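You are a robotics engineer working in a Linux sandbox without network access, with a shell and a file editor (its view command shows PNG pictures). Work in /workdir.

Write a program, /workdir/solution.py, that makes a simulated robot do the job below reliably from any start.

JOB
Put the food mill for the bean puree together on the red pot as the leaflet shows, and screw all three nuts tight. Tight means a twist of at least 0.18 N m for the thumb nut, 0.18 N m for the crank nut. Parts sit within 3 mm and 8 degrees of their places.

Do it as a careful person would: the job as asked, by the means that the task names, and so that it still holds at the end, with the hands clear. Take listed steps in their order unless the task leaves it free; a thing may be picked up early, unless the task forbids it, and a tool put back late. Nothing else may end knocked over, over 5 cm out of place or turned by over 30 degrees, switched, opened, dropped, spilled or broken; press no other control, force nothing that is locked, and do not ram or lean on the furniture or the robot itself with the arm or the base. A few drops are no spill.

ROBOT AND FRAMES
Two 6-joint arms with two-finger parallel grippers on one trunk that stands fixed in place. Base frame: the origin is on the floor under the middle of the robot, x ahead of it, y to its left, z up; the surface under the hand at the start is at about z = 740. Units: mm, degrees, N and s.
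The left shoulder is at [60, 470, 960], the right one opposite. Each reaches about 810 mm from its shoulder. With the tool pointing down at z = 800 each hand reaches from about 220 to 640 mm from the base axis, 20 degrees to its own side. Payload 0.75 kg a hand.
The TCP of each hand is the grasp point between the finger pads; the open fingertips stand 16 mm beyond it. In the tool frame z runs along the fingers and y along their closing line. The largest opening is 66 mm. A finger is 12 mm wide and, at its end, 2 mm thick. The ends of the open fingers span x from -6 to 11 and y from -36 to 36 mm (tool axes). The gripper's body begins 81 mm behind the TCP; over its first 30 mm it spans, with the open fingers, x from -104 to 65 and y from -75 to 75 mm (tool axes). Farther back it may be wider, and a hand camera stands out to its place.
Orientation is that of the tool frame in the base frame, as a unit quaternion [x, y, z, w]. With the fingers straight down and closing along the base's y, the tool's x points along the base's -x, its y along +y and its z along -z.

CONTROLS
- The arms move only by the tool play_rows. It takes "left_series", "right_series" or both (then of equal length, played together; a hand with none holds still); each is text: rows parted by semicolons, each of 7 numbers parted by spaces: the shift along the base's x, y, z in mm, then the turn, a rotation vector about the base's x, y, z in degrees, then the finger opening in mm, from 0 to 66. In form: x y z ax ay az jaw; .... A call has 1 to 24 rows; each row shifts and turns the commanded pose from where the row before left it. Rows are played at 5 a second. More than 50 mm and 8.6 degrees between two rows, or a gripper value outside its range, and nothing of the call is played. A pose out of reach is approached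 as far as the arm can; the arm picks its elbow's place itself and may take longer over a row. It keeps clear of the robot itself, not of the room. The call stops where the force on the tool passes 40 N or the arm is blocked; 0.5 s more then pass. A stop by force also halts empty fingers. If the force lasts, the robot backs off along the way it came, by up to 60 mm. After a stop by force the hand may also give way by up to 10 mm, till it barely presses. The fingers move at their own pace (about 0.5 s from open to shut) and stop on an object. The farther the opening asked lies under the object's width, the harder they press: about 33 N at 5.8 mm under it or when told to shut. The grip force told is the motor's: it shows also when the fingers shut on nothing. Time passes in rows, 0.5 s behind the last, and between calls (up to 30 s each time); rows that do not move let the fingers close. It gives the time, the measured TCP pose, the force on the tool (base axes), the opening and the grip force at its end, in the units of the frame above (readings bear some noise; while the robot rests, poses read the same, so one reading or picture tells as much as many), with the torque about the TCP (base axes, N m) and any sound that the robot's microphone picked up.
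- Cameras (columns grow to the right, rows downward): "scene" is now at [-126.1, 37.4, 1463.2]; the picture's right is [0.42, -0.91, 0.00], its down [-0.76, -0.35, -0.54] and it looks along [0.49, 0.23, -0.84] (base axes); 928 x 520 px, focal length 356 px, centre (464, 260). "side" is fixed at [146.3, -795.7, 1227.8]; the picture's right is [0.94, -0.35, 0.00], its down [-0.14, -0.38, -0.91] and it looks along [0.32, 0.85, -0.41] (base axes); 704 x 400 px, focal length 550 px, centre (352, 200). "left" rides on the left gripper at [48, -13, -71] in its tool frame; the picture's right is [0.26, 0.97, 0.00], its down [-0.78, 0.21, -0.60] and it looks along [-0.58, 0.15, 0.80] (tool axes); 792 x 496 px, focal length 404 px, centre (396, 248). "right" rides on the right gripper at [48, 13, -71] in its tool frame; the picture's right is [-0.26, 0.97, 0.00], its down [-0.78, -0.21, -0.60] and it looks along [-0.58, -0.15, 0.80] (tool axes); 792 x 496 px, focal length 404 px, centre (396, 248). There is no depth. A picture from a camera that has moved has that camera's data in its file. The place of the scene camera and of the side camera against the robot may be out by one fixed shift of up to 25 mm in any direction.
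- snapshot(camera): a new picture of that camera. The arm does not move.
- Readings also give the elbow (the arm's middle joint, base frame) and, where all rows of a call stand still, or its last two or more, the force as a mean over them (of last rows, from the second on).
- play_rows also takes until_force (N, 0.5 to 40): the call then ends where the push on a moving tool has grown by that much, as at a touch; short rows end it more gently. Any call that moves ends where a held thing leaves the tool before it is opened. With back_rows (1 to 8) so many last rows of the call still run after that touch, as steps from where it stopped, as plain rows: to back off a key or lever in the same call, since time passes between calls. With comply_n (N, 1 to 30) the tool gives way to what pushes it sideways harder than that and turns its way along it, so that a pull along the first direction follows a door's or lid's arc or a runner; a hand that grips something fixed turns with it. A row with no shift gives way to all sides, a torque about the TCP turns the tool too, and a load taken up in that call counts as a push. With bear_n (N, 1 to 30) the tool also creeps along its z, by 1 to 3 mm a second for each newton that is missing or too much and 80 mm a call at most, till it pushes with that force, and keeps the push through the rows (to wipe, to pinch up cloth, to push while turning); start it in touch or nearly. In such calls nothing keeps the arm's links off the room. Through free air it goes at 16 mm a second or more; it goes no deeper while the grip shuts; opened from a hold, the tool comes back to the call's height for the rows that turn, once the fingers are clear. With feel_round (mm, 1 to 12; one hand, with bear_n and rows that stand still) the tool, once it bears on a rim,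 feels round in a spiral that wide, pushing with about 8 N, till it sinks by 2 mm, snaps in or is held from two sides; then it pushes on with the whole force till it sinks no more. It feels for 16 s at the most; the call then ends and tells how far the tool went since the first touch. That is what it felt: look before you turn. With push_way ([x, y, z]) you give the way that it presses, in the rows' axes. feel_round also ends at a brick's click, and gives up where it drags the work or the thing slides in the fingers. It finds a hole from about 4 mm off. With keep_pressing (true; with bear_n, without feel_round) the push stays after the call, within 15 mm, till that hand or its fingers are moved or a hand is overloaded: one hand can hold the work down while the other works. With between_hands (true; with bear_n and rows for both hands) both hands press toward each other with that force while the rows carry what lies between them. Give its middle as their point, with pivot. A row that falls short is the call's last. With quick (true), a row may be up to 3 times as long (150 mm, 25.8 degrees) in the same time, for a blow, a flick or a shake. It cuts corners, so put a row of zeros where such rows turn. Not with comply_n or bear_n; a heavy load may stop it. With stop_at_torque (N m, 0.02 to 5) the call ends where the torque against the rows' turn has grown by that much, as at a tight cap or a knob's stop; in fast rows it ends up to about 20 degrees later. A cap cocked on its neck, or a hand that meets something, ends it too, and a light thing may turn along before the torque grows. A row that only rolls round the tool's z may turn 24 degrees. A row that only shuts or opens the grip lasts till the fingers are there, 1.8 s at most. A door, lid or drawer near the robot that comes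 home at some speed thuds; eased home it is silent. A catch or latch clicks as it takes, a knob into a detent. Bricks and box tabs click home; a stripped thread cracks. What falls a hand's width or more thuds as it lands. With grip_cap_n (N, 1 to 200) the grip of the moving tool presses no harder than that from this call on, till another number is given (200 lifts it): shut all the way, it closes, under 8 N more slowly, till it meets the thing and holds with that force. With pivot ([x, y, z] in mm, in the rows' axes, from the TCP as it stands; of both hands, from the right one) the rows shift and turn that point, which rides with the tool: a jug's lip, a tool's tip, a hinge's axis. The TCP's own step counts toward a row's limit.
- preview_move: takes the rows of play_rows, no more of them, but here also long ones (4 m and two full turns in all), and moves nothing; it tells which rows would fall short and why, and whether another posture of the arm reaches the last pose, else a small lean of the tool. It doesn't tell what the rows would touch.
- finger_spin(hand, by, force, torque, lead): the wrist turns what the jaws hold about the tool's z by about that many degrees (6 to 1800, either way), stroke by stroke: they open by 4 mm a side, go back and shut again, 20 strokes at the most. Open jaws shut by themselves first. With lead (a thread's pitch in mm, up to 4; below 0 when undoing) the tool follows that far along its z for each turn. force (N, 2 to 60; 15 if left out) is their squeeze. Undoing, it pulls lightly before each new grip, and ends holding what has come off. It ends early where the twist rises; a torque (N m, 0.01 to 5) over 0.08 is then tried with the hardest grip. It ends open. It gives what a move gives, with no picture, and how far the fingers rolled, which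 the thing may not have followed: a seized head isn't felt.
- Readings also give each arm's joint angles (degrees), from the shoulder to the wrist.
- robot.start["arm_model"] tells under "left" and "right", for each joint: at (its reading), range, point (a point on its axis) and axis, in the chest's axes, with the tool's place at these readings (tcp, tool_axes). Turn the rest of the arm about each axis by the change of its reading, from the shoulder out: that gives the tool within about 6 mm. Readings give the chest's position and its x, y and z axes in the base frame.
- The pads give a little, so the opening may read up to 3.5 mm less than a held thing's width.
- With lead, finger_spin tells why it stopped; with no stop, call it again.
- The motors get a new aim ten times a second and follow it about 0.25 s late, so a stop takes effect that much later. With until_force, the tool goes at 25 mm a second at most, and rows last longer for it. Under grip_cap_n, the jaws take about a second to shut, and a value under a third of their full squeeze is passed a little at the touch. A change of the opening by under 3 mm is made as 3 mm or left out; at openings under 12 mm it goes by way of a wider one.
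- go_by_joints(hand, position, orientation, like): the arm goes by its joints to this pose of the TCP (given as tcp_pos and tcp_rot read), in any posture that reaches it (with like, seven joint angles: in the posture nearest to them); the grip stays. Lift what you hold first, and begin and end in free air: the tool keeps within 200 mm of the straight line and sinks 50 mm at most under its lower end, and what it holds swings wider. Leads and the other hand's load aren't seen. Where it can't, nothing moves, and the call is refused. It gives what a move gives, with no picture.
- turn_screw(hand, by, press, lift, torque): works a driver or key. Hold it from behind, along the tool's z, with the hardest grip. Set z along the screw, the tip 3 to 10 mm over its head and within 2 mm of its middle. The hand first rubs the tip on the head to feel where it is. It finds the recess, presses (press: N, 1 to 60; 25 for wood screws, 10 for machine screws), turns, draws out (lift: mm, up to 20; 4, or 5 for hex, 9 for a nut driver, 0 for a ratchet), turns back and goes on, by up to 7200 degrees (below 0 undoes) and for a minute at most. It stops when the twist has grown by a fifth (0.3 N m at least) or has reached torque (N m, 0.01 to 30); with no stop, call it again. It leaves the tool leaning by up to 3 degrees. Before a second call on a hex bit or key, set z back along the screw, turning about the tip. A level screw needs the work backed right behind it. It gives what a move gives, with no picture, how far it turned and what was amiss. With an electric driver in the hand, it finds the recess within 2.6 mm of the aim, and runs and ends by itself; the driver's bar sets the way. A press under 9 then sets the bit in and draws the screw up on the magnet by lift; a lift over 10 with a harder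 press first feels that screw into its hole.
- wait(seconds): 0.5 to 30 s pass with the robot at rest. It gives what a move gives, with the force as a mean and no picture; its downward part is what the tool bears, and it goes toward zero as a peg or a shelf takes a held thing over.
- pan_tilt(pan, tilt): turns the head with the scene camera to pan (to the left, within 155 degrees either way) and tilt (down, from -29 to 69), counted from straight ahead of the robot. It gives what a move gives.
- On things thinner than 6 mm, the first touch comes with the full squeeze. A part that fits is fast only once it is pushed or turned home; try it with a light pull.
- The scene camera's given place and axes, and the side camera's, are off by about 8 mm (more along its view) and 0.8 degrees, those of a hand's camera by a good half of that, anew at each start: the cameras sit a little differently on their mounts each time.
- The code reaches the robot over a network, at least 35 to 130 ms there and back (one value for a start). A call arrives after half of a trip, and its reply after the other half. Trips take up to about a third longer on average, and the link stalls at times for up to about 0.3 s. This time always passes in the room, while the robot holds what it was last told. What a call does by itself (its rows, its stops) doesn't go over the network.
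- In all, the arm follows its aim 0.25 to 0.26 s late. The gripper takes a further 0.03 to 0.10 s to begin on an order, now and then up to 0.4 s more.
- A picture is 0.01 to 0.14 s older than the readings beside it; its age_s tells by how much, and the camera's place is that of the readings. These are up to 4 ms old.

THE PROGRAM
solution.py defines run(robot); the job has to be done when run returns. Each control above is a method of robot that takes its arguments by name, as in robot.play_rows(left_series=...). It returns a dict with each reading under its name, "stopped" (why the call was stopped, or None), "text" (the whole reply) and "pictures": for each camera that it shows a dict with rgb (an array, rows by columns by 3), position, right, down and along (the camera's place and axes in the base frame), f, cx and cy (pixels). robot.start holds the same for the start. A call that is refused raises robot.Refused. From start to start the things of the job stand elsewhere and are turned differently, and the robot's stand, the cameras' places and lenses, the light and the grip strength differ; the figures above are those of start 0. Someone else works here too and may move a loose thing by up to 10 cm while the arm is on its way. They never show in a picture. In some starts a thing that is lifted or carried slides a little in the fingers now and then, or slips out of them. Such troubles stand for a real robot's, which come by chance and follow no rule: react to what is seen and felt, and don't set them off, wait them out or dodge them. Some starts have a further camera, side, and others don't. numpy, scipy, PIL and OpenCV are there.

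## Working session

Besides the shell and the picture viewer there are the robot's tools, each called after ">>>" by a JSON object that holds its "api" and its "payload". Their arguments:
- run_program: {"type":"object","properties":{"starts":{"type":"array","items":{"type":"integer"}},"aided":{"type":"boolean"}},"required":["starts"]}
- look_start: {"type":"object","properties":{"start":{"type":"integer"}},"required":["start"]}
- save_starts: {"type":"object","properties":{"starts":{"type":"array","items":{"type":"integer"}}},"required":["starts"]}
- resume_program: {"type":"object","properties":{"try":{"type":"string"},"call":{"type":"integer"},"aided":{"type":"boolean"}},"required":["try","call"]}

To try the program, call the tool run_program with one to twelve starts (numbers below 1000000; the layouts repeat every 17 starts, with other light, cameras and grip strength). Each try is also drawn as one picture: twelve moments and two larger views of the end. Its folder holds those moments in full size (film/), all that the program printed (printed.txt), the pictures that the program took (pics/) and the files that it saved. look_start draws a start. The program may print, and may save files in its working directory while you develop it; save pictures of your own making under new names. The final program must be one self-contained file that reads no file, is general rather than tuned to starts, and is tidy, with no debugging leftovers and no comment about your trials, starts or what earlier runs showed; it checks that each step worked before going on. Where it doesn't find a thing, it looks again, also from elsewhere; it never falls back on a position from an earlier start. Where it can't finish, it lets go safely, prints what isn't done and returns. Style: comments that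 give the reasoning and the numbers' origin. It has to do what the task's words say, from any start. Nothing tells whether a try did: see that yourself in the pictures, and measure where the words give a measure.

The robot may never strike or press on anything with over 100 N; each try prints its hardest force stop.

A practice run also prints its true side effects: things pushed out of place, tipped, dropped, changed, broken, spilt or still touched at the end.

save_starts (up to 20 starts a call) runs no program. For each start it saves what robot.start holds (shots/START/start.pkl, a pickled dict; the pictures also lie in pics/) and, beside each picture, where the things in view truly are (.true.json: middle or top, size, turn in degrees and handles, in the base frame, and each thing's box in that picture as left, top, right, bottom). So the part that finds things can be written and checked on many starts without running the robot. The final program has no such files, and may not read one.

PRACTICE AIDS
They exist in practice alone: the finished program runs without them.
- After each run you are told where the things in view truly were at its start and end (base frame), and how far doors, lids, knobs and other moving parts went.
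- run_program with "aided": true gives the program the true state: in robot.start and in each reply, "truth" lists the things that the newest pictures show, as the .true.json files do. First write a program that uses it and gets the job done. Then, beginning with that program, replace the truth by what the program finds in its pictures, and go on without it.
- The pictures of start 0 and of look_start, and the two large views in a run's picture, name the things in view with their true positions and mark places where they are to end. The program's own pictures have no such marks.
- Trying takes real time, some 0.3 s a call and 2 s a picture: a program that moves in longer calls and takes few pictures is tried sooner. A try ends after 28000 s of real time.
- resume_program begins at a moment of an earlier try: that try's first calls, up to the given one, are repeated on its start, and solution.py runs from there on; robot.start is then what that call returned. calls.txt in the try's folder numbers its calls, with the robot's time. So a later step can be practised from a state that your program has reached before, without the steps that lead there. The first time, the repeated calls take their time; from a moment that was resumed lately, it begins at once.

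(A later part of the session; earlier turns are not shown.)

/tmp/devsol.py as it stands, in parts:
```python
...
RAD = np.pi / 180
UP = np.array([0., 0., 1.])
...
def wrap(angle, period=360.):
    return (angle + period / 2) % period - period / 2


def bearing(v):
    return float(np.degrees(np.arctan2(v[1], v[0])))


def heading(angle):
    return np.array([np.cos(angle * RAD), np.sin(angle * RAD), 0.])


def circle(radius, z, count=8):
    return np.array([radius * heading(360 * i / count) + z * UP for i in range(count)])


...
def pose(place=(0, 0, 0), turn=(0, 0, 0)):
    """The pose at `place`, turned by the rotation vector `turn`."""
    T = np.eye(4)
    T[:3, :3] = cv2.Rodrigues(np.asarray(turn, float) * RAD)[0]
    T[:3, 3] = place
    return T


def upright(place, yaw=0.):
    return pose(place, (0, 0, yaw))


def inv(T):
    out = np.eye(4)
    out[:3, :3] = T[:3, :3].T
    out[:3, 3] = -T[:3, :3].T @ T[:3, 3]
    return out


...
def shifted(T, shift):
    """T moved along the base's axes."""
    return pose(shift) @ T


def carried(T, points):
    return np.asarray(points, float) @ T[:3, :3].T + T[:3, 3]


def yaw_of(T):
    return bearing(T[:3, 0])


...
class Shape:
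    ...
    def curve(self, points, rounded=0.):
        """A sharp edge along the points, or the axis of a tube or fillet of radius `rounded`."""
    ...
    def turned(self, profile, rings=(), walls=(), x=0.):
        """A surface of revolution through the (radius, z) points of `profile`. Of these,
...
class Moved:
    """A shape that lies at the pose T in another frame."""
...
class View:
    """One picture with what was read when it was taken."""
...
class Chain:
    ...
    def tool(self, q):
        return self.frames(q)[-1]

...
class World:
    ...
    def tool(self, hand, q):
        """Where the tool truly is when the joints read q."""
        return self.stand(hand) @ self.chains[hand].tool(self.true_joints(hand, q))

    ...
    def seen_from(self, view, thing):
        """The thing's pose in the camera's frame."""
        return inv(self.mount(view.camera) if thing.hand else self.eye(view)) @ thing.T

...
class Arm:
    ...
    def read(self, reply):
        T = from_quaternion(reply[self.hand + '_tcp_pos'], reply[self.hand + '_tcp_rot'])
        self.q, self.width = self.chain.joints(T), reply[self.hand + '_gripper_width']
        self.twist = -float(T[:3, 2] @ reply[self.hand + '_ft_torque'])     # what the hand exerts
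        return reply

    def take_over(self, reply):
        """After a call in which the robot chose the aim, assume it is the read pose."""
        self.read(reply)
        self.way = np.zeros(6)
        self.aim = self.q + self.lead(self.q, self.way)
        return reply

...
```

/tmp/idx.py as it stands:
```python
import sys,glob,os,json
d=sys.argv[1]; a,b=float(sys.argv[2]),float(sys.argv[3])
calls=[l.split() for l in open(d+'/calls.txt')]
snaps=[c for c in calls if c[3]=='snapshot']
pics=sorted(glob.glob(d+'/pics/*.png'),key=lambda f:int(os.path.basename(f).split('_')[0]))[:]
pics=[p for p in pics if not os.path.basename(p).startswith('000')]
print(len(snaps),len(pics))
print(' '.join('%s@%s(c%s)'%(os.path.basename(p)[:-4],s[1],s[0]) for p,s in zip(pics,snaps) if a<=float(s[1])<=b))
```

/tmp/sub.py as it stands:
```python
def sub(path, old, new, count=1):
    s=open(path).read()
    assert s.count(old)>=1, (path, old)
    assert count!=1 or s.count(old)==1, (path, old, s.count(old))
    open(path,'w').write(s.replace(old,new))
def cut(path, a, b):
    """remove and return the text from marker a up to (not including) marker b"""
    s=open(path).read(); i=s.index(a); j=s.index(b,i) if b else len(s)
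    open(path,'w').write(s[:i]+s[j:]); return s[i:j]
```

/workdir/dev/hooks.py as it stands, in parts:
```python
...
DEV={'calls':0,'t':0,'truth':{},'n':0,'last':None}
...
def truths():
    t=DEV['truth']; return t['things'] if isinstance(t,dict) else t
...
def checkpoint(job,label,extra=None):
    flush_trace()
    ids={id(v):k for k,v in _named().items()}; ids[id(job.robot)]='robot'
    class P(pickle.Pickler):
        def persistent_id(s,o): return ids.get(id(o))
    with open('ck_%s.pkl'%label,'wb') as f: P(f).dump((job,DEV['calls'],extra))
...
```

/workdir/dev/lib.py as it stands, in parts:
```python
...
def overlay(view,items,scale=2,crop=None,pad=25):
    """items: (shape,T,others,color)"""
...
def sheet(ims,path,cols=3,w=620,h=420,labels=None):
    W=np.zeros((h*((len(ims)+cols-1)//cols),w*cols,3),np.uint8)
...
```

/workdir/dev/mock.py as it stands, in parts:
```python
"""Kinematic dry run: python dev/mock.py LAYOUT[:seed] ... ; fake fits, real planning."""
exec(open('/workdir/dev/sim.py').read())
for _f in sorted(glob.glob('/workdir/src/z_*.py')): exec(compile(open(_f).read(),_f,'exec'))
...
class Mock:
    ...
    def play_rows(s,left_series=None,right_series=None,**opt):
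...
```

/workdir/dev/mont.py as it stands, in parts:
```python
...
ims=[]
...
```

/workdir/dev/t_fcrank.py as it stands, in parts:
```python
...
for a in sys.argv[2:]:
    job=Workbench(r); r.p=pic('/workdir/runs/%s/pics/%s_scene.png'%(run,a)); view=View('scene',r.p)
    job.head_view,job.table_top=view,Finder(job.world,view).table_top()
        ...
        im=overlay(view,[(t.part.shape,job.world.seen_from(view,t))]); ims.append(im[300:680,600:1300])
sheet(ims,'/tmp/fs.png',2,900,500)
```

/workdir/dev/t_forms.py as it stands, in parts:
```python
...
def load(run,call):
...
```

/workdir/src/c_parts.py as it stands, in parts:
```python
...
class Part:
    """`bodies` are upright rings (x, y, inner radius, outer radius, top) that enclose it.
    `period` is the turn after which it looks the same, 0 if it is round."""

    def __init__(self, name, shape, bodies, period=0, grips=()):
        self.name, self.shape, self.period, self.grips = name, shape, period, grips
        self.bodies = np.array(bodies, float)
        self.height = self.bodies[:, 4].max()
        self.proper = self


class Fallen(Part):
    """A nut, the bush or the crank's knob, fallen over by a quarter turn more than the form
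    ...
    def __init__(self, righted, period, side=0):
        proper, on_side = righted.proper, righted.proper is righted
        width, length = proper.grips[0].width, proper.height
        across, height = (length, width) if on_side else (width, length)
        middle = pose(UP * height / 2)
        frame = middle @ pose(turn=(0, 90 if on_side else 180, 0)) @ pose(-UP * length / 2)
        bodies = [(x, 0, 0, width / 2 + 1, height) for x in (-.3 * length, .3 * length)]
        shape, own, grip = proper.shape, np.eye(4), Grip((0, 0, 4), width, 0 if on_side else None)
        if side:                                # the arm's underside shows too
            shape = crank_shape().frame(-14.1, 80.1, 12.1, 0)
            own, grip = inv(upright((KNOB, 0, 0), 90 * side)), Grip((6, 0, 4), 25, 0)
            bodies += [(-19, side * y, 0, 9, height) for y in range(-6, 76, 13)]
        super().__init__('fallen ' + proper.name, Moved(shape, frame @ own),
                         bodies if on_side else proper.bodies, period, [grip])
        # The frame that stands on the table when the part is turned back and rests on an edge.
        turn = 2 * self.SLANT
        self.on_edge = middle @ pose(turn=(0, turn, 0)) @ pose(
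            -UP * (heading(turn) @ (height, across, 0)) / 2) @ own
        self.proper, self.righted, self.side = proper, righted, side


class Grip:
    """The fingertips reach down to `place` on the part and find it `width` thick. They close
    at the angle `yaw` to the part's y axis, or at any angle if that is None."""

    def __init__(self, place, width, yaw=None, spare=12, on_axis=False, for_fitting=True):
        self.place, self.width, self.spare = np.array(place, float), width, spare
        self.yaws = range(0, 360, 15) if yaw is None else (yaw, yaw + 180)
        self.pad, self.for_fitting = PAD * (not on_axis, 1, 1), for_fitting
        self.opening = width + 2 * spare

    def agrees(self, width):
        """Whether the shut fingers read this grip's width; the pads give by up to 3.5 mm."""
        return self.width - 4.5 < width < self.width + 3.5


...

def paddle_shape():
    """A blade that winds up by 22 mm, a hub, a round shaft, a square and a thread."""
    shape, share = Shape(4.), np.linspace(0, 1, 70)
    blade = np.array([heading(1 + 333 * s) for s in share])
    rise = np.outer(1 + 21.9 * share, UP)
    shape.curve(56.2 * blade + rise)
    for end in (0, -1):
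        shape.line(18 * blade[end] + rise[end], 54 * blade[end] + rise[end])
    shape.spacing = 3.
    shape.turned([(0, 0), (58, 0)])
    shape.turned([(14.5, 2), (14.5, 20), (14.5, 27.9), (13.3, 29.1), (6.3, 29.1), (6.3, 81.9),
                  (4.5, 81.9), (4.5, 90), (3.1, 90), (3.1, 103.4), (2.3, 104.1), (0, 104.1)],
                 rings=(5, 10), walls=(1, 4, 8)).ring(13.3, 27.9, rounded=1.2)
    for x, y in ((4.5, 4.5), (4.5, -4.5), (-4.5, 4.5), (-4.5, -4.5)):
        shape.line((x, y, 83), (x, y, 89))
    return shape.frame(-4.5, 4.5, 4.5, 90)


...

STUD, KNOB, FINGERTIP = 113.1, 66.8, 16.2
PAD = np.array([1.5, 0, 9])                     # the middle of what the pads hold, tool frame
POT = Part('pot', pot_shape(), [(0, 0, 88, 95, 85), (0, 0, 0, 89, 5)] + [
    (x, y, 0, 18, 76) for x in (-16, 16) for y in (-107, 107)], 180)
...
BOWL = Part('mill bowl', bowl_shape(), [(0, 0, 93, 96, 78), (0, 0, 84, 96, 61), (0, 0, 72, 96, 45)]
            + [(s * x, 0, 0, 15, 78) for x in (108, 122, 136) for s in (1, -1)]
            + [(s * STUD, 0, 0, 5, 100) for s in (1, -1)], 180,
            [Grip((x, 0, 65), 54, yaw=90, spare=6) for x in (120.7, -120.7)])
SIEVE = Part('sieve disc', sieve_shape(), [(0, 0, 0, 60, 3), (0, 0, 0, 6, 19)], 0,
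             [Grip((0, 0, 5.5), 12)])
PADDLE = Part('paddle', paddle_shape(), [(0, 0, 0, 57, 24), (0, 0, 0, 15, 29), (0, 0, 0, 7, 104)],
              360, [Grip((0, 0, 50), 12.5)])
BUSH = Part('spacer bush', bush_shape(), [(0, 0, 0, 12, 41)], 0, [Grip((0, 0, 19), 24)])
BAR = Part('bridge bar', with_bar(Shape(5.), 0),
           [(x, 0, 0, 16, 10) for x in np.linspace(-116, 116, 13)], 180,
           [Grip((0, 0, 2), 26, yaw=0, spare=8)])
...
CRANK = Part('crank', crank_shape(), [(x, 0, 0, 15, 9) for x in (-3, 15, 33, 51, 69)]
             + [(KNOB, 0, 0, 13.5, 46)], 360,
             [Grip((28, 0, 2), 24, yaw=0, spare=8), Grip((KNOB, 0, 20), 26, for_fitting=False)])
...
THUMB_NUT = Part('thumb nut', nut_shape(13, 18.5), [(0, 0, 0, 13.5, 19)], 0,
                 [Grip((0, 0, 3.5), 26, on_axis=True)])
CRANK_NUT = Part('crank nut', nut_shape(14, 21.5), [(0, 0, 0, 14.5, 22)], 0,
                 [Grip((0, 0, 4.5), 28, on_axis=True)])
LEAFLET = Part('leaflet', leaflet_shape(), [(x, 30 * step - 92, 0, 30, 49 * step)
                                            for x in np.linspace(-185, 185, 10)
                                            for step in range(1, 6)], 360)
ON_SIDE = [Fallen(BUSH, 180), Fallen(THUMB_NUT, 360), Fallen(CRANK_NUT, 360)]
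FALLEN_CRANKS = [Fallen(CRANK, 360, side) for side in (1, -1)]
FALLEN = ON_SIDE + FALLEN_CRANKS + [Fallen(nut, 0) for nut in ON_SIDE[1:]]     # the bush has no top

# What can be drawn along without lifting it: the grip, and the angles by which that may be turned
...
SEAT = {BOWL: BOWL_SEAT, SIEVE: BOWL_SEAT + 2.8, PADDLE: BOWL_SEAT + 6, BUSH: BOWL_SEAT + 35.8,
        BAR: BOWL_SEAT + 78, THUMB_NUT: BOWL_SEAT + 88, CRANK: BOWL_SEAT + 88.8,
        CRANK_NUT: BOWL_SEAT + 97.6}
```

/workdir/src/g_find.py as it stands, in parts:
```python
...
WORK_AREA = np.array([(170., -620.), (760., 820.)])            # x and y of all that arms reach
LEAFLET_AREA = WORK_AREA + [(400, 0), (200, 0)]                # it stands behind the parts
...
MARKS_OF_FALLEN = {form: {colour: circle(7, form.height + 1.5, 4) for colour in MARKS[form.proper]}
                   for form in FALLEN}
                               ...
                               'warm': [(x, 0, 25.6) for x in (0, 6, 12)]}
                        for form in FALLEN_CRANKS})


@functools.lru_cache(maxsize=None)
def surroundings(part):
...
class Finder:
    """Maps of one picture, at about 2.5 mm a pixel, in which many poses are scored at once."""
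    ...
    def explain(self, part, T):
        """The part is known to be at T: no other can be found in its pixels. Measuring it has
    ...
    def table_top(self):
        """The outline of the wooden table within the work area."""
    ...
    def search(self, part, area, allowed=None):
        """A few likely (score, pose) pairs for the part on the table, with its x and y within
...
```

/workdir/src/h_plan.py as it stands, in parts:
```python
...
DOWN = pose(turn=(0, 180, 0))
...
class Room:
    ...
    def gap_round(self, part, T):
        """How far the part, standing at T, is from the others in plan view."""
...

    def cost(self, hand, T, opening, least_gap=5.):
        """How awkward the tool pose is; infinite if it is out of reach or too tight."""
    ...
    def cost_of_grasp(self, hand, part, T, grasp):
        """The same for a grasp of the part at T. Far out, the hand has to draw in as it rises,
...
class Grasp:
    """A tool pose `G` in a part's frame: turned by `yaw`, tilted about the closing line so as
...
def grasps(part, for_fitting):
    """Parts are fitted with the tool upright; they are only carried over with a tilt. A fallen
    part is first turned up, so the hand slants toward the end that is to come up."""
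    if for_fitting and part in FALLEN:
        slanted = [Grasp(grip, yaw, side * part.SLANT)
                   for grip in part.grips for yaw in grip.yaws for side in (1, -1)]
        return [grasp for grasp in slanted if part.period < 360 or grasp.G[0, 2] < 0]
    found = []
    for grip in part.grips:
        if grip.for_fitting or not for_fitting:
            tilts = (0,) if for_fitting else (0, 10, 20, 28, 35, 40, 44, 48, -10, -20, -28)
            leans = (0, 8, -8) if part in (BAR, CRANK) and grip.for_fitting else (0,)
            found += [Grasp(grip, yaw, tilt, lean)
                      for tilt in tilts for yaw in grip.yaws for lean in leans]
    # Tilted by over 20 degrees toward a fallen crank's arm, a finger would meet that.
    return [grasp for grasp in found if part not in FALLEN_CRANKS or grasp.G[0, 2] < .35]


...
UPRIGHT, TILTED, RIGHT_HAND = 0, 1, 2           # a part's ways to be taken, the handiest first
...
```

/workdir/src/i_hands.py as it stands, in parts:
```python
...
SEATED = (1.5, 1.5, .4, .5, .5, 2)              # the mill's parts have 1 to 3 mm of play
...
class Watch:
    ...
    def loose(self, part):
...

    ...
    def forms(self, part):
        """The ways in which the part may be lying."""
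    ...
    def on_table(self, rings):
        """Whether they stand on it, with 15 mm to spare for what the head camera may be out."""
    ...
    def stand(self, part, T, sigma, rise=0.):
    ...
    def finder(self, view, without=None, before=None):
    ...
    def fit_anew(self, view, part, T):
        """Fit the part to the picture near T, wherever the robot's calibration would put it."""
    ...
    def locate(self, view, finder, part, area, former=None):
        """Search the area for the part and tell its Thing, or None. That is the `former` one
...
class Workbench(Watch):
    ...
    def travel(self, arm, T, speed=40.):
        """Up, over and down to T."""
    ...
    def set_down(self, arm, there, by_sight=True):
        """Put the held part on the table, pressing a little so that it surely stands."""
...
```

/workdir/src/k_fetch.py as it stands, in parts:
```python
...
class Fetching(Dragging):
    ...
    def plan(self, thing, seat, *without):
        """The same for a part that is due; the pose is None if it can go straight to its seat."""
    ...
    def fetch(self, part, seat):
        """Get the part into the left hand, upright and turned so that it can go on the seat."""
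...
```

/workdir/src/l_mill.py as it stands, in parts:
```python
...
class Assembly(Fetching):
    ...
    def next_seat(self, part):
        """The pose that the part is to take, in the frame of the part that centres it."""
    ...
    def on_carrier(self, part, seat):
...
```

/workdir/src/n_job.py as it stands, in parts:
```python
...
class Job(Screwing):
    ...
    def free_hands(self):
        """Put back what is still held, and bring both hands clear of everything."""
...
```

```bash
cd /workdir && python /tmp/idx.py runs/039_start105 320 530; cat runs/039_start105/printed.txt | head -5; cd runs/039_start105/pics; ls *.png | awk -F_ '$1>=150 && $1<=210' | tr '\n' ' '; python /workdir/dev/mont.py /tmp/m1.png 4 0.55 0 $(ls *.png | awk -F_ '$1>=163 && $1<=209')
```

```text
124 124
171_left@322.0(c145) 175_left@326.4(c148) 181_left@335.6(c154) 185_left@343.8(c157) 191_scene@357.0(c163) 193_left@361.6(c165) 196_left@369.0(c168) 199_left@373.5(c171) 209_scene@387.5(c180) 211_left@399.1(c182) 213_scene@405.1(c184) 215_left@415.7(c186) 217_left@423.2(c188) 220_left@430.5(c190) 222_left@438.0(c192) 224_left@445.8(c194) 227_left@453.6(c196) 230_right@467.0(c199) 232_right@473.9(c201) 235_right@481.8(c203) 237_right@490.3(c205) 239_right@498.5(c207) 241_right@507.1(c209) 248_scene@520.1(c215)
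Trouble with the mill bowl: the left arm was stopped: stopped in row 10 (left hand): the held thing left the tool; the commanded pose is now the measured one.
Trouble with the paddle: the left arm was stopped: stopped in row 11 (left hand): the held thing left the tool; the commanded pose is now the measured one.
Trouble with the paddle: the paddle is not found standing on the table.
Trouble with the paddle: the paddle is not found standing on the table.
Trouble with the paddle: the paddle is not found standing on the table.
152_left.png 157_left.png 162_left.png 164_scene.png 168_left.png 171_left.png 175_left.png 181_left.png 185_left.png 191_scene.png 193_left.png 196_left.png 199_left.png 209_scene.png 
```

View /tmp/m1.png

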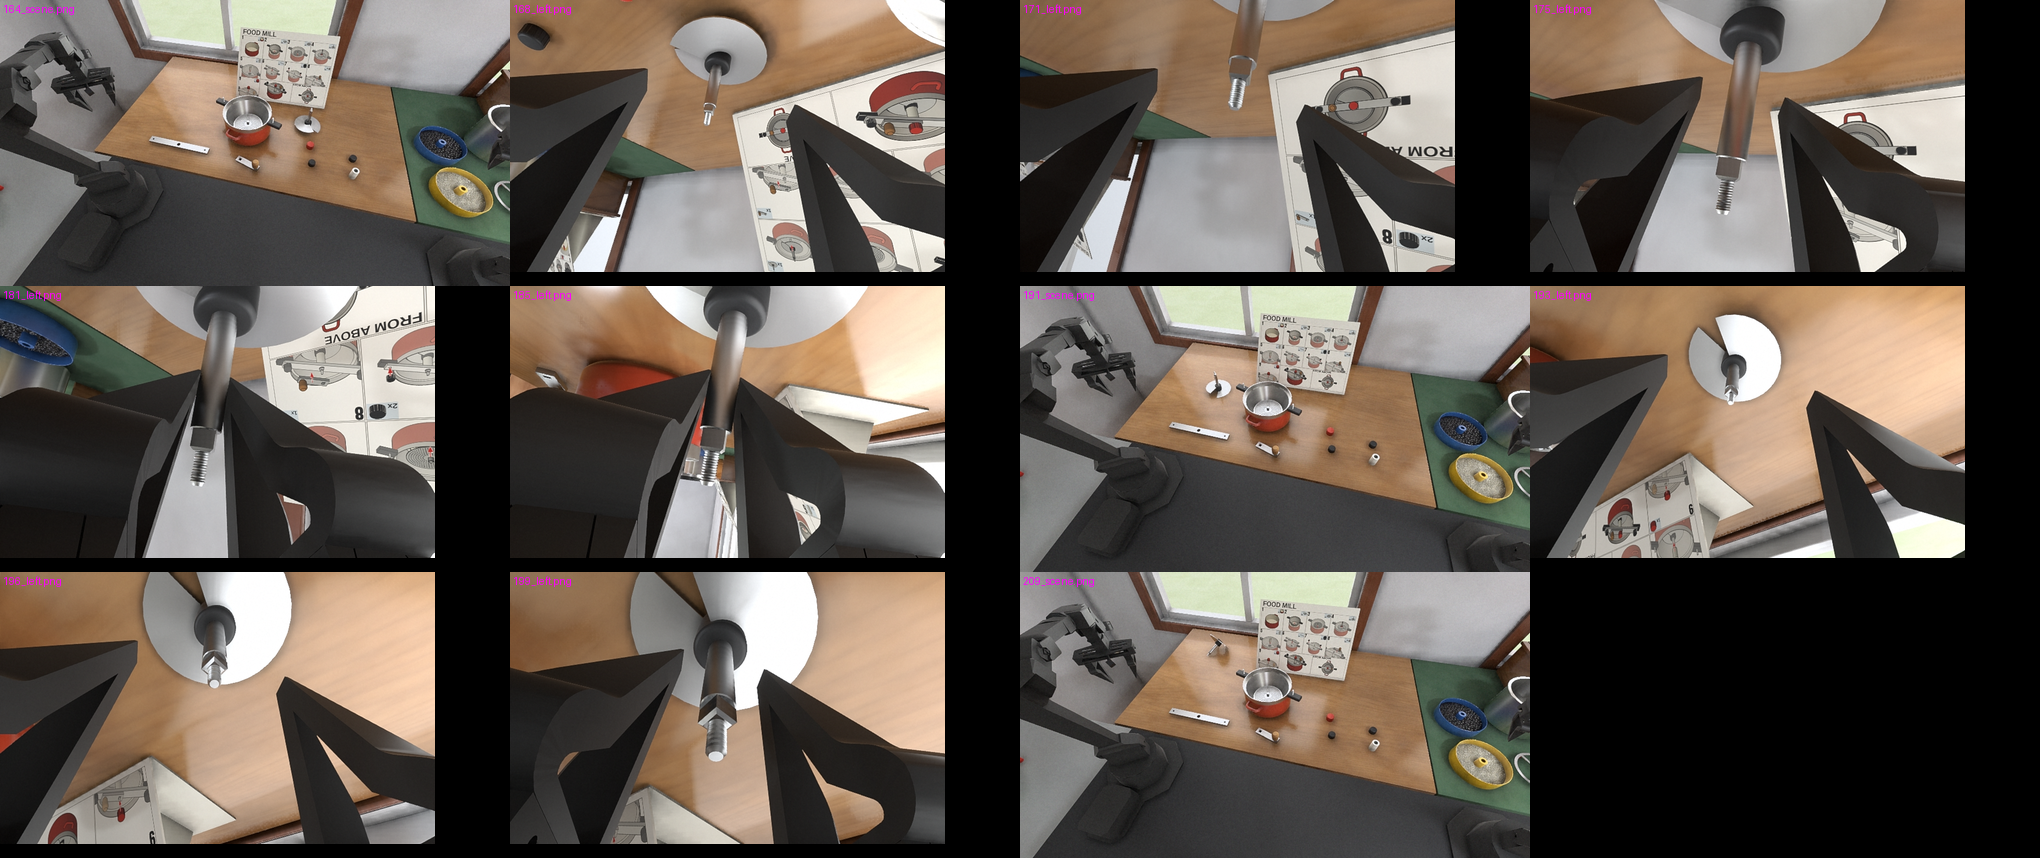

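```bash
cd /workdir && python - <<'E'
exec(open('/tmp/sub.py').read())
c='src/c_parts.py'
sub(c,'''class Grip:
    """The fingertips''','''class Toppled(Part):
    """The paddle on its side. It rests on its tip, which points along x, and on the blade's rim
    at the angle `roll`. Turned back by 70 degrees like the others, it leans by about 50, and
    drops on to its hub from anywhere under 60.

    The blade leans over the shaft, so the hand comes from the tip, its camera facing the blade."""

    def __init__(self, roll):
        rim = BLADE * heading(roll) + UP * roll * 22 / 333
        R = pose(turn=(0, bearing((3.1 - BLADE, 103.4 - rim[2])), 0)) @ upright((0, 0, 0), -roll)
        self.frame = shifted(R, -np.r_[carried(R, UP * 72)[:2], carried(R, rim)[2]])
        grip = Grip((0, 0, 7), 12.5)
        grip.yaws = [180]
        bodies = [(-58, y, 0, 36, 108) for y in (-25, 0, 25)] + [(0, 0, 0, 12, 30), (20, 0, 0, 12, 18)]
        super().__init__('fallen paddle', Moved(paddle_shape(True), self.frame), bodies, 360, [grip])
        self.on_edge = (pose(carried(self.frame, rim), (0, 2 * Fallen.SLANT, 0))
                        @ upright((-BLADE, 0, 0), -roll))
        self.proper = self.righted = PADDLE
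        self.most_slant = -25


class Grip:
    """The fingertips''')
sub(c,'''    `period` is the turn after which it looks the same, 0 if it is round."""
''','''    `period` is the turn after which it looks the same, 0 if it is round."""

    most_slant = 90     # how far the fingers may point toward its x without meeting more of it
''')
sub(c,'''            bodies += [(-19, side * y, 0, 9, height) for y in range(-6, 76, 13)]
''','''            bodies += [(-19, side * y, 0, 9, height) for y in range(-6, 76, 13)]
            self.most_slant = 21
''')
sub(c,'''def paddle_shape():
    """A blade that winds up by 22 mm, a hub, a round shaft, a square and a thread."""''','''def paddle_shape(on_side=False):
    """A blade that winds up by 22 mm, a hub, a round shaft, a square and a thread. A flat disc
    stands in for the blade where that hides something."""''')
sub(c,"shape.curve(56.2 * blade + rise)","shape.curve(BLADE * blade + rise)")
sub(c,'''    shape.turned([(0, 0), (58, 0)])
''','''    if on_side:
        shape.turned([(0, 0), (14.5, 0), (14.5, 12), (50, 12)], rings=(1,))
    else:
        shape.turned([(0, 0), (58, 0)])
''')
sub(c,"STUD, KNOB, FINGERTIP = 113.1, 66.8, 16.2","STUD, KNOB, BLADE, FINGERTIP = 113.1, 66.8, 56.2, 16.2")
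sub(c,'''FALLEN = ON_SIDE + FALLEN_CRANKS + [Fallen(nut, 0) for nut in ON_SIDE[1:]]     # the bush has no top
''','''FALLEN_PADDLES = [Toppled(roll) for roll in range(8, 333, 40)]
UPSIDE_DOWN = [Fallen(nut, 0) for nut in ON_SIDE[1:]]          # the bush has no top
FALLEN = ON_SIDE + FALLEN_CRANKS + FALLEN_PADDLES + UPSIDE_DOWN
''')
sub('src/g_find.py','''                        for form in FALLEN_CRANKS})
''','''                        for form in FALLEN_CRANKS})
HUB = np.r_[circle(10.5, 29.5), circle(15, 25), circle(10.5, -.5)]
MARKS_OF_FALLEN.update({form: {'dark': carried(form.frame, HUB)} for form in FALLEN_PADDLES})
''')
sub('src/h_plan.py','''        slanted = [Grasp(grip, yaw, side * part.SLANT)''','''        slanted = [Grasp(grip, yaw, side * Fallen.SLANT)''')
sub('src/h_plan.py','''    # Tilted by over 20 degrees toward a fallen crank's arm, a finger would meet that.
    return [grasp for grasp in found if part not in FALLEN_CRANKS or grasp.G[0, 2] < .35]''','''    return [grasp for grasp in found if grasp.G[0, 2] < np.sin(part.most_slant * RAD)]''')
E
cat > dev/t_fpad.py <<'E'
exec(open('/workdir/dev/sim.py').read())
import time
def note(*a): print('   ',*[np.round(x,2) if isinstance(x,(float,np.floating,np.ndarray)) else x for x in a])
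ims=[]
def trace(b,view,thing,fit,good): pass
class R:
    def snapshot(s,camera): return {'pictures':{camera:s.p}}
def pic(f):
    p=json.load(open(f[:-4]+'.json')); p['rgb']=cv2.imread(f)[...,::-1].copy(); return p
for f in FALLEN_PADDLES[::4]:
    print(carried(f.frame,[(0,0,52),(0,0,104),(0,0,72),(0,0,0)]).round(1).tolist(), len(grasps(f,True)),len(grasps(f,False)), carried(inv(f.on_edge)@f.frame,[(0,0,0),(0,0,104)]).round(1).tolist())
run=sys.argv[1]
r=R(); r.start=pickle.load(open('/workdir/shots/3/start.pkl','rb'))
for a in sys.argv[2:]:
    job=Workbench(r); r.p=pic('/workdir/runs/%s/pics/%s_scene.png'%(run,a)); view=View('scene',r.p)
    job.head_view,job.table_top=view,Finder(job.world,view).table_top()
    F=job.finder(view)
    for part in (POT,LEAFLET,BAR,CRANK,BUSH,CRANK_NUT,THUMB_NUT,THUMB_NUT):
        t=job.locate(view,F,part,LEAFLET_AREA if part is LEAFLET else WORK_AREA); F.explain(t.part,t.T)
    pot=job.standing[0]; job.mill=[pot]
    for part,x in ((BOWL,0),(SIEVE,0)):
        job.mill.append(job.stand(part,pot.T@pose((x,0,SEAT[part])),SEATED,SEAT[part]))
    job.suspects={PADDLE}
    F=job.finder(view,before=View('scene',pic('/workdir/runs/%s/pics/191_scene.png'%run))); t0=time.time()
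    for form in job.forms(PADDLE):
        print(a,form.name,[(round(s,2),T[:2,3].round().tolist(),round(yaw_of(T)),round(job.fit_anew(view,form,T).support,2)) for s,T in F.search(form,WORK_AREA,job.table_top)])
    t0=time.time();t=job.locate(view,F,PADDLE,WORK_AREA); print('%.1fs'%(time.time()-t0), t and (t.part.name,FALLEN.index(t.part), carried(t.T@t.part.frame,(0,0,52))))
    if t:
        im=overlay(view,[(t.part.shape,job.world.seen_from(view,t))]); ims.append(im[200:400,600:830])
        p=job.plan(t,job.on_carrier(PADDLE,job.next_seat(PADDLE))) if hasattr(job,'plan') else None
        room=job.room(t); print([(g.tilt,room.cost_of_grasp('left',t.part,t.T,g)) for g in grasps(t.part,False)])
sheet(ims,'/tmp/fs.png',2,900,780)
E
python build.py final && python dev/t_fpad.py 039_start105 213
```

```text
long 302 103 bodies = [(-58, y, 0, 36, 108) for y in (-25, 0, 25)] + [(0, 0, 0, 12,
long 303 101 super().__init__('fallen paddle', Moved(paddle_shape(True), self.frame
once __len__
once INTER_LINEAR
once INTER_AREA
once MORPH_CLOSE
once TCP
once MORPH_OPEN
[[-17.8, 0.0, 26.3], [28.4, 0.0, 2.5], [0.0, 0.0, 17.2], [-64.0, 0.0, 50.2]] 1 5 [[17.5, 2.5, 40.9], [93.2, 13.1, 111.5]]
[[-17.3, 0.0, 28.3], [27.7, 0.0, 2.4], [0.0, 0.0, 18.3], [-62.4, 0.0, 54.2]] 1 5 [[-11.3, 2.4, 35.8], [-89.1, 18.9, 102.8]]
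[[-16.8, 0.0, 30.6], [26.8, 0.0, 2.3], [0.0, 0.0, 19.7], [-60.4, 0.0, 58.9]] 1 5 [[4.3, -2.7, 31.9], [74.8, -46.7, 94.4]]
    found pot 180 worth 0.2 [492.19 204.43 741.24] 71.17 None
    found leaflet 360 worth 0.29 [771.39 107.14 740.75] -87.28 None
    found bridge bar 180 worth 0.53 [332.12 446.57 740.68] 89.67 None
    found crank 360 worth 0.47 [325.32 188.67 740.74] -106.91 None
    found spacer bush 0 worth 0.52 [ 357.51 -223.52  740.93] 0.0 None
    found crank nut 0 worth 0.3 [453.73 -62.05 740.94] 0.0 None
    found thumb nut 0 worth 0.56 [373.87 -75.45 740.89] 0.0 None
    found thumb nut 0 worth 0.52 [ 432.15 -225.84  740.8 ] -0.0 None
213 paddle [(0.22, [464.0, 814.0], -96, 0.26), (0.23, [760.0, 536.0], -60, 0.27), (0.12, [568.0, -454.0], -150, 0.33)]
213 fallen paddle [(0.84, [720.0, 554.0], 150, 0.64), (0.57, [738.0, 498.0], -126, 0.31), (0.23, [523.0, 762.0], -48, 0.25)]
213 fallen paddle [(0.81, [716.0, 553.0], 150, 0.69), (0.42, [740.0, 494.0], -120, 0.27), (0.26, [510.0, 760.0], -30, 0.22)]
213 fallen paddle [(0.78, [716.0, 550.0], 150, 0.62), (0.41, [744.0, 482.0], -96, 0.32), (0.24, [516.0, 763.0], -30, 0.2)]
213 fallen paddle [(0.78, [724.0, 563.0], 150, 0.56), (0.41, [730.0, 500.0], -126, 0.28), (0.27, [474.0, 762.0], -66, 0.26)]
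213 fallen paddle [(0.76, [720.0, 558.0], 156, 0.52), (0.38, [744.0, 488.0], -96, 0.28), (0.26, [484.0, 772.0], -66, 0.25)]
213 fallen paddle [(0.7, [715.0, 546.0], 162, 0.47), (0.36, [743.0, 490.0], -96, 0.28), (0.26, [504.0, 756.0], -24, 0.26)]
213 fallen paddle [(0.68, [718.0, 556.0], 156, 0.57), (0.45, [736.0, 498.0], -126, 0.27), (0.27, [502.0, 755.0], -24, 0.3)]
213 fallen paddle [(0.77, [714.0, 548.0], 156, 0.6), (0.5, [738.0, 500.0], -120, 0.29), (0.23, [645.0, 468.0], -90, 0.28)]
213 fallen paddle [(0.65, [710.0, 540.0], 162, 0.52), (0.44, [728.0, 498.0], -132, 0.26), (0.26, [500.0, 755.0], -24, 0.23)]
    found fallen paddle 360 worth 0.56 [723.52 563.68 740.81] 143.78 None
37.5s ('fallen paddle', 6, array([737.78, 553.24, 767.61]))
[(28, inf), (35, inf), (40, np.float64(23.879303032840177)), (44, np.float64(23.70640291546885)), (48, np.float64(24.009099990763783))]
```

```bash
cd /workdir && python - <<'E'
exec(open('/tmp/sub.py').read())
c='src/c_parts.py'
sub(c,'''        bodies = [(-58, y, 0, 36, 108) for y in (-25, 0, 25)] + [(0, 0, 0, 12, 30), (20, 0, 0, 12, 18)]
        super().__init__('fallen paddle', Moved(paddle_shape(True), self.frame), bodies, 360, [grip])
''','''        super().__init__('fallen paddle', Moved(paddle_shape(on_side=True), self.frame),
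                         [(-58, y, 0, 36, 108) for y in (-25, 0, 25)]
                         + [(-5, 0, 0, 15, 35), (20, 0, 0, 12, 18)], 360, [grip])
''')
sub(c,"range(8, 333, 40)","range(8, 333, 60)")
E
cat > dev/t_fault2.py <<'E'


class Enough(Exception): pass
def state(name): return [(t['centre'],t['tilt'],t['yaw']) for t in truths() if t['name']==name]
def drop(job,arm):
    held=job.held[arm.hand]
    r=job.robot.play_rows(**{arm.hand+'_series':';'.join(['0 0 0 0 0 0 66']*6)})
    arm.jaw=66.; arm.take_over(r); job.held[arm.hand]=None; job.suspects|={held.part.proper}
    note('DROPPED',held.part.name,arm.tool[:3,3])
class Faulty(Job):
    cap=230
    def survey(self):
        if DEV['calls']>self.cap: raise Enough()
        return super().survey()
def tip_paddle(job,rng):
    arm=job.left
    job.fetch(PADDLE,None); held=job.held['left']; room=job.room(spare=3.)
    spots=[s for s in job.spots(room,PADDLE,job.taken_from,arm,TILTED) if s[1][1]<600][:900]
    for k in range(3000):
        p=spots[rng.integers(len(spots))][1]; yaw=rng.uniform(0,360)
        T=upright(p,yaw)
        if room.gap_round(PADDLE,T)<50-k/80 or not job.on_table([(p[0],p[1],0,70,0)]): continue
        G=shifted(T@pose(turn=(0,-rng.uniform(72,82),0))@DOWN,UP*(rng.uniform(125,140)))
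        if room.cost('left',G,66,10)<25: break
    else: return note('no pose')
    job.travel(arm,G,speed=30.); drop(job,arm); note('tip toward',wrap(yaw+180))
def recover(job):
    for _ in range(2):
        try:
            job.free_hands(); job.survey(); note('STATE',state('mill paddle'),[(FALLEN.index(t.part) if t.part in FALLEN else -1,t.place,yaw_of(t.T)) for t in job.loose(PADDLE)])
            job.fetch(PADDLE,None); note('FETCHED',state('mill paddle')); job.set_down(job.left,job.taken_from); return True
        except (Trouble,job.robot.Refused) as e: note('TROUBLE',e)
def main(robot):
    job=Faulty(robot); rng=np.random.default_rng(int(abs(robot.start['left_tcp_pos'][0])*10))
    try:
        for k in range(2):
            if DEV['calls']<150:
                tip_paddle(job,rng); checkpoint(job,'tipped%d'%k)
                if not recover(job): break
    except Enough: pass
    except (Trouble,robot.Refused) as e: note('TROUBLE outer',e)
    job.free_hands()
E
python build.py dev/hooks.py dev/t_fault2.py
```

```text
(no output)
```

>>> {"api": "run_program", "payload": {"starts": [17,18,20,21], "aided": true}}

```text
start 17: the program ran to its end; ended at 275 s after 91 calls; force stops 0; side effects: none; picture: runs/040_start17/film.png
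truly, at the start (base frame, mm): enamel pot middle [450.0, 134.0, 782.0], turned -87.0 degrees; mill bowl middle [434.0, 474.0, 790.0], turned -88.0 degrees; sieve disc middle [629.0, -232.0, 749.0], turned 69.0 degrees; mill paddle middle [357.0, -111.0, 792.0], turned 3.0 degrees; spacer bush middle [266.0, 57.0, 761.0], turned -135.0 degrees; bridge bar middle [231.0, 336.0, 745.0], turned -96.0 degrees; crank middle [347.0, -234.0, 763.0], turned -164.0 degrees; thumb nut middle [276.0, 127.0, 749.0], turned -32.0 degrees; thumb nut middle [259.0, -61.0, 749.0], turned 122.0 degrees; crank nut middle [463.0, -113.0, 751.0], turned -59.0 degrees
truly, at the end (base frame, mm): enamel pot middle [450.0, 134.0, 782.0], turned -87.0 degrees; mill bowl middle [434.0, 474.0, 790.0], turned -88.0 degrees; sieve disc middle [629.0, -232.0, 749.0], turned 69.0 degrees; mill paddle middle [390.0, -60.0, 768.0], turned -17.0 degrees; spacer bush middle [266.0, 57.0, 761.0], turned -135.0 degrees; bridge bar middle [231.0, 336.0, 745.0], turned -96.0 degrees; crank middle [347.0, -234.0, 763.0], turned -164.0 degrees; thumb nut middle [276.0, 127.0, 749.0], turned -32.0 degrees; thumb nut middle [259.0, -61.0, 749.0], turned 122.0 degrees; crank nut middle [570.0, -339.0, 751.0], turned -176.0 degrees; rice pan middle [312.0, -614.0, 761.0], turned -90.0 degrees; bean pan middle [510.0, -598.0, 761.0], turned -90.0 degrees; pan rack middle [330.0, -804.0, 796.0], turned -90.0 degrees; small inner pot middle [560.0, -804.0, 810.0], turned -90.0 degrees

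start 18: the program ran to its end; ended at 272 s after 94 calls; force stops 0; side effects: none; picture: runs/040_start18/film.png
truly, at the start (base frame, mm): enamel pot middle [386.0, 275.0, 782.0], turned -92.0 degrees; mill bowl middle [500.0, 660.0, 790.0], turned -94.0 degrees; sieve disc middle [647.0, -141.0, 749.0], turned -116.0 degrees; mill paddle middle [380.0, 93.0, 792.0], turned -81.0 degrees; spacer bush middle [418.0, -7.0, 761.0], turned 57.0 degrees; bridge bar middle [298.0, 515.0, 745.0], turned 57.0 degrees; crank middle [242.0, 109.0, 763.0], turned 97.0 degrees; thumb nut middle [256.0, 3.0, 749.0], turned 168.0 degrees; thumb nut middle [404.0, -86.0, 749.0], turned -4.0 degrees; crank nut middle [524.0, -145.0, 751.0], turned -169.0 degrees; leaflet middle [693.0, 178.0, 873.0], turned -80.0 degrees
truly, at the end (base frame, mm): enamel pot middle [386.0, 275.0, 782.0], turned -92.0 degrees; mill bowl middle [500.0, 660.0, 790.0], turned -94.0 degrees; sieve disc middle [647.0, -141.0, 749.0], turned -116.0 degrees; mill paddle middle [288.0, -124.0, 767.0], turned 117.0 degrees; spacer bush middle [418.0, -7.0, 761.0], turned 57.0 degrees; bridge bar middle [298.0, 515.0, 745.0], turned 57.0 degrees; crank middle [242.0, 109.0, 763.0], turned 97.0 degrees; thumb nut middle [509.0, 381.0, 749.0], turned -160.0 degrees; thumb nut middle [339.0, 93.0, 749.0], turned -78.0 degrees; crank nut middle [524.0, -145.0, 751.0], turned -169.0 degrees; rice pan middle [312.0, -464.0, 761.0], turned -90.0 degrees; pan rack middle [330.0, -654.0, 796.0], turned -90.0 degrees; bean pan middle [510.0, -448.0, 761.0], turned -90.0 degrees; small inner pot middle [560.0, -654.0, 810.0], turned -90.0 degrees

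start 20: the program ran to its end; ended at 210 s after 69 calls; force stops 0; side effects: none; picture: runs/040_start20/film.png
truly, at the start (base frame, mm): enamel pot middle [519.0, 189.0, 782.0], turned -84.0 degrees; mill bowl middle [535.0, 492.0, 790.0], turned 85.0 degrees; sieve disc middle [594.0, -218.0, 749.0], turned 172.0 degrees; mill paddle middle [561.0, -39.0, 792.0], turned -124.0 degrees; spacer bush middle [351.0, -222.0, 761.0], turned 14.0 degrees; bridge bar middle [333.0, 455.0, 745.0], turned 89.0 degrees; crank middle [312.0, 162.0, 763.0], turned -108.0 degrees; thumb nut middle [368.0, -73.0, 749.0], turned 4.0 degrees; thumb nut middle [425.0, -224.0, 749.0], turned -80.0 degrees; crank nut middle [449.0, -60.0, 751.0], turned 164.0 degrees
truly, at the end (base frame, mm): enamel pot middle [519.0, 189.0, 782.0], turned -84.0 degrees; mill bowl middle [535.0, 492.0, 790.0], turned 85.0 degrees; sieve disc middle [594.0, -218.0, 749.0], turned 172.0 degrees; mill paddle middle [618.0, 38.0, 770.0], turned -160.0 degrees; spacer bush middle [351.0, -222.0, 761.0], turned 14.0 degrees; bridge bar middle [333.0, 455.0, 745.0], turned 89.0 degrees; crank middle [312.0, 162.0, 763.0], turned -108.0 degrees; thumb nut middle [368.0, -73.0, 749.0], turned 4.0 degrees; thumb nut middle [425.0, -224.0, 749.0], turned -80.0 degrees; crank nut middle [449.0, -60.0, 751.0], turned 164.0 degrees; rice pan middle [362.0, -564.0, 761.0], turned -90.0 degrees; pan rack middle [380.0, -754.0, 796.0], turned -90.0 degrees; bean pan middle [560.0, -548.0, 761.0], turned -90.0 degrees; small inner pot middle [610.0, -754.0, 810.0], turned -90.0 degrees

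start 21: the program ran to its end; ended at 1811 s after 245 calls; force stops 0; side effects: none; picture: runs/040_start21/film.png
truly, at the start (base frame, mm): enamel pot middle [555.0, 130.0, 782.0], turned -87.0 degrees; mill bowl middle [601.0, 411.0, 790.0], turned 92.0 degrees; sieve disc middle [649.0, -291.0, 749.0], turned -25.0 degrees; mill paddle middle [624.0, -76.0, 792.0], turned -44.0 degrees; spacer bush middle [323.0, -215.0, 761.0], turned 157.0 degrees; bridge bar middle [390.0, 415.0, 745.0], turned -54.0 degrees; crank middle [383.0, 137.0, 763.0], turned -81.0 degrees; thumb nut middle [525.0, -267.0, 749.0], turned 120.0 degrees; thumb nut middle [346.0, -282.0, 749.0], turned -120.0 degrees; crank nut middle [500.0, -116.0, 751.0], turned -126.0 degrees
truly, at the end (base frame, mm): enamel pot middle [555.0, 130.0, 782.0], turned -87.0 degrees; mill bowl middle [609.0, 402.0, 790.0], turned 79.0 degrees; sieve disc middle [649.0, -291.0, 749.0], turned -25.0 degrees; mill paddle middle [523.0, 554.0, 768.0], turned -163.0 degrees; spacer bush middle [323.0, -215.0, 761.0], turned 157.0 degrees; bridge bar middle [390.0, 415.0, 745.0], turned -54.0 degrees; crank middle [383.0, 137.0, 763.0], turned -81.0 degrees; thumb nut middle [525.0, -267.0, 749.0], turned 120.0 degrees; thumb nut middle [346.0, -282.0, 749.0], turned -120.0 degrees; crank nut middle [500.0, -116.0, 751.0], turned -126.0 degrees; rice pan middle [412.0, -614.0, 761.0], turned -90.0 degrees; pan rack middle [430.0, -804.0, 796.0], turned -90.0 degrees; bean pan middle [610.0, -598.0, 761.0], turned -90.0 degrees
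```

```bash
cd /workdir; for d in runs/040_*; do echo == $d; grep -E "DROPPED|tip toward|STATE|FETCHED|TROUBLE|turn up|plan|fallen|STOPPED|SOUND|gripped|set down|refuted|no pose|cpu" $d/notes.txt | cut -c1-220; done
```

```text
== runs/040_start17
[7 45s] plan paddle ('left', 300, 20, 0, array([562., 640.]))
[18 68s] gripped paddle 11.9 [-4.82  0.   -8.37]
[26 86s] set down 1.26
[32 97s] plan paddle ('left', 300, 0, 0, False)
[40 110s] gripped paddle 11.9 [0.15 0.   1.39]
[46 125s] DROPPED paddle [ 351.38 -116.75  875.56]
[46 125s] tip toward 61.45
[46 125s] === checkpoint tipped0 call 46 cpu 39
[54 138s] found fallen paddle 360 worth 0.9 [398.17 -47.65 738.99] 46.85 None
[54 138s] STATE [([390.0, -60.0, 768.0], 119, -17.0)] [(7, array([398.17, -47.65, 738.99]), 46.85372829813354)]
[62 220s] plan crank nut ('right', 150, 20, 0, array([ 562., -340.]))
[70 241s] gripped crank nut 26.6 [ 0.07  0.   -1.2 ]
[77 256s] set down 2.74
[81 263s] TROUBLE no way is found to take up the fallen paddle
[86 268s] STATE [([390.0, -60.0, 768.0], 119, -17.0)] [(7, array([398.99, -46.82, 743.04]), 48.75911398765919)]
[87 268s] TROUBLE no way is found to take up the fallen paddle
[91 275s] end cpu 122
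== runs/040_start18
[6 38s] plan paddle ('left', 30, 0, 0, False)
[17 59s] gripped paddle 12.2 [-1.2  -0.    1.24]
[22 72s] DROPPED paddle [ 323.58 -198.33  878.33]
[22 72s] tip toward 143.76
[22 72s] === checkpoint tipped0 call 22 cpu 30
[30 87s] found fallen paddle 360 worth 0.72 [ 272.01 -130.97  739.34] -143.15 None
[30 87s] STATE [([288.0, -124.0, 767.0], 118, 117.0)] [(5, array([ 272.01, -130.97,  739.34]), -143.1542291017801)]
[34 124s] found fallen paddle 360 worth 0.18 [ 273.17 -147.78  738.93] -141.38 [ 271.92 -130.9   738.93]
[40 164s] plan thumb nut ('right', 165, 28, 0, array([338.,  94.]))
[49 179s] gripped thumb nut 24.8 [-0.08 -0.   -0.71]
[56 192s] set down 3.4
[63 215s] plan thumb nut ('left', 240, 28, 0, array([506., 388.]))
[73 238s] gripped thumb nut 24.1 [ 1.42 -0.    2.56]
[80 253s] set down 1.83
[84 262s] TROUBLE no way is found to take up the fallen paddle
[89 267s] STATE [([288.0, -124.0, 767.0], 118, 117.0)] [(6, array([ 279.3 , -132.73,  738.65]), -140.21067209175064)]
[90 267s] TROUBLE no way is found to take up the fallen paddle
[94 272s] end cpu 108
== runs/040_start20
[6 42s] plan paddle ('left', 60, 40, 0, array([436., 696.]))
[17 64s] gripped paddle 11.9 [-3.23 -0.   -2.57]
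[25 83s] set down 0.81
[31 94s] plan paddle ('left', 165, 0, 0, False)
[40 109s] gripped paddle 12.1 [ 0.26 -0.    2.6 ]
[46 125s] DROPPED paddle [561.6  -46.   877.27]
[46 125s] tip toward 115.05
[46 125s] === checkpoint tipped0 call 46 cpu 37
[54 137s] found fallen paddle 360 worth 0.51 [606.6   48.61 741.56] 91.8 None
[54 137s] STATE [([618.0, 38.0, 770.0], 123, -160.0)] [(10, array([606.6 ,  48.61, 741.56]), 91.79692814783283)]
[59 199s] TROUBLE no way is found to take up the fallen paddle
[64 204s] STATE [([618.0, 38.0, 770.0], 123, -160.0)] [(10, array([607.73,  47.82, 741.19]), 92.80083490627656)]
[65 204s] TROUBLE no way is found to take up the fallen paddle
[69 210s] end cpu 95
== runs/040_start21
[6 38s] plan paddle ('right', 75, 35, 0, array([338.,  -4.]))
[15 56s] gripped paddle 12.1 [-0.44 -0.   -0.8 ]
[22 69s] set down 0.03
[28 83s] plan paddle ('left', 300, 0, 0, False)
[36 98s] gripped paddle 12.1 [0.42 0.   0.06]
[42 112s] DROPPED paddle [435.53 598.46 866.08]
[42 112s] tip toward 152.53
[42 112s] === checkpoint tipped0 call 42 cpu 36
[50 123s] found fallen paddle 360 worth 0.66 [553.29 573.56 737.41] 62.68 None
[50 123s] STATE [([559.0, 538.0, 792.0], 0, 34.0)] [(5, array([553.29, 573.56, 737.41]), 62.684436229699436)]
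[57 192s] plan paddle ('left', 315, 20, 0, array([520., 654.]))
[67 236s] gripped paddle 12.1 [-0.26 -0.    2.14]
[74 249s] set down -0.25
[80 264s] plan paddle ('left', 315, 0, 0, False)
[88 304s] gripped paddle 12.1 [-0.13 -0.   -0.69]
[90 307s] FETCHED [([526.0, 650.0, 918.0], 0, 75.0)]
[94 314s] set down -1.18
[100 325s] plan paddle ('left', 300, 0, 0, False)
[110 368s] gripped paddle 12.1 [-1.04  0.    3.49]
[115 380s] DROPPED paddle [504.87 598.3  869.15]
[115 380s] tip toward -98.99
[115 380s] === checkpoint tipped1 call 115 cpu 196
[122 390s] found fallen paddle 360 worth 0.91 [518.12 539.48 738.13] -96.99 None
[122 390s] STATE [([523.0, 554.0, 768.0], 119, -163.0)] [(7, array([518.12, 539.48, 738.13]), -96.9898064893197)]
[125 424s] refuted fallen paddle [518.12 539.48 738.13]
[133 525s] found fallen paddle 360 worth 0.24 [516.28 539.46 738.14] -98.95 None
[136 561s] refuted fallen paddle [516.28 539.46 738.14]
[144 671s] found fallen paddle 360 worth 0.23 [516.42 540.46 738.15] -97.96 None
[147 706s] refuted fallen paddle [516.42 540.46 738.15]
[155 800s] found fallen paddle 360 worth 0.22 [515.37 539.57 738.15] -98.49 None
[158 836s] refuted fallen paddle [515.37 539.57 738.15]
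[166 940s] found fallen paddle 360 worth 0.22 [516.26 539.59 738.17] -98.29 None
[169 976s] refuted fallen paddle [516.26 539.59 738.17]
[177 1074s] found fallen paddle 360 worth 0.23 [515.18 538.88 738.17] -99.08 None
[180 1110s] refuted fallen paddle [515.18 538.88 738.17]
[188 1207s] found fallen paddle 360 worth 0.23 [515.61 539.72 738.18] -99.49 None
[191 1242s] refuted fallen paddle [515.61 539.72 738.18]
[199 1337s] found fallen paddle 360 worth 0.23 [515.67 539.3  738.2 ] -98.75 None
[202 1372s] refuted fallen paddle [515.67 539.3  738.2 ]
[210 1481s] found fallen paddle 360 worth 0.24 [516.06 539.91 738.21] -99.03 None
[213 1517s] refuted fallen paddle [516.06 539.91 738.21]
[221 1607s] found fallen paddle 360 worth 0.22 [515.76 540.03 738.21] -97.76 None
[224 1643s] refuted fallen paddle [515.76 540.03 738.21]
[224 1643s] TROUBLE the paddle could not be taken up
[230 1656s] STATE [([523.0, 554.0, 768.0], 119, -163.0)] []
[237 1764s] found fallen paddle 360 worth 0.24 [514.91 540.09 738.21] -98.96 None
[240 1800s] refuted fallen paddle [514.91 540.09 738.21]
[245 1811s] end cpu 1468
```

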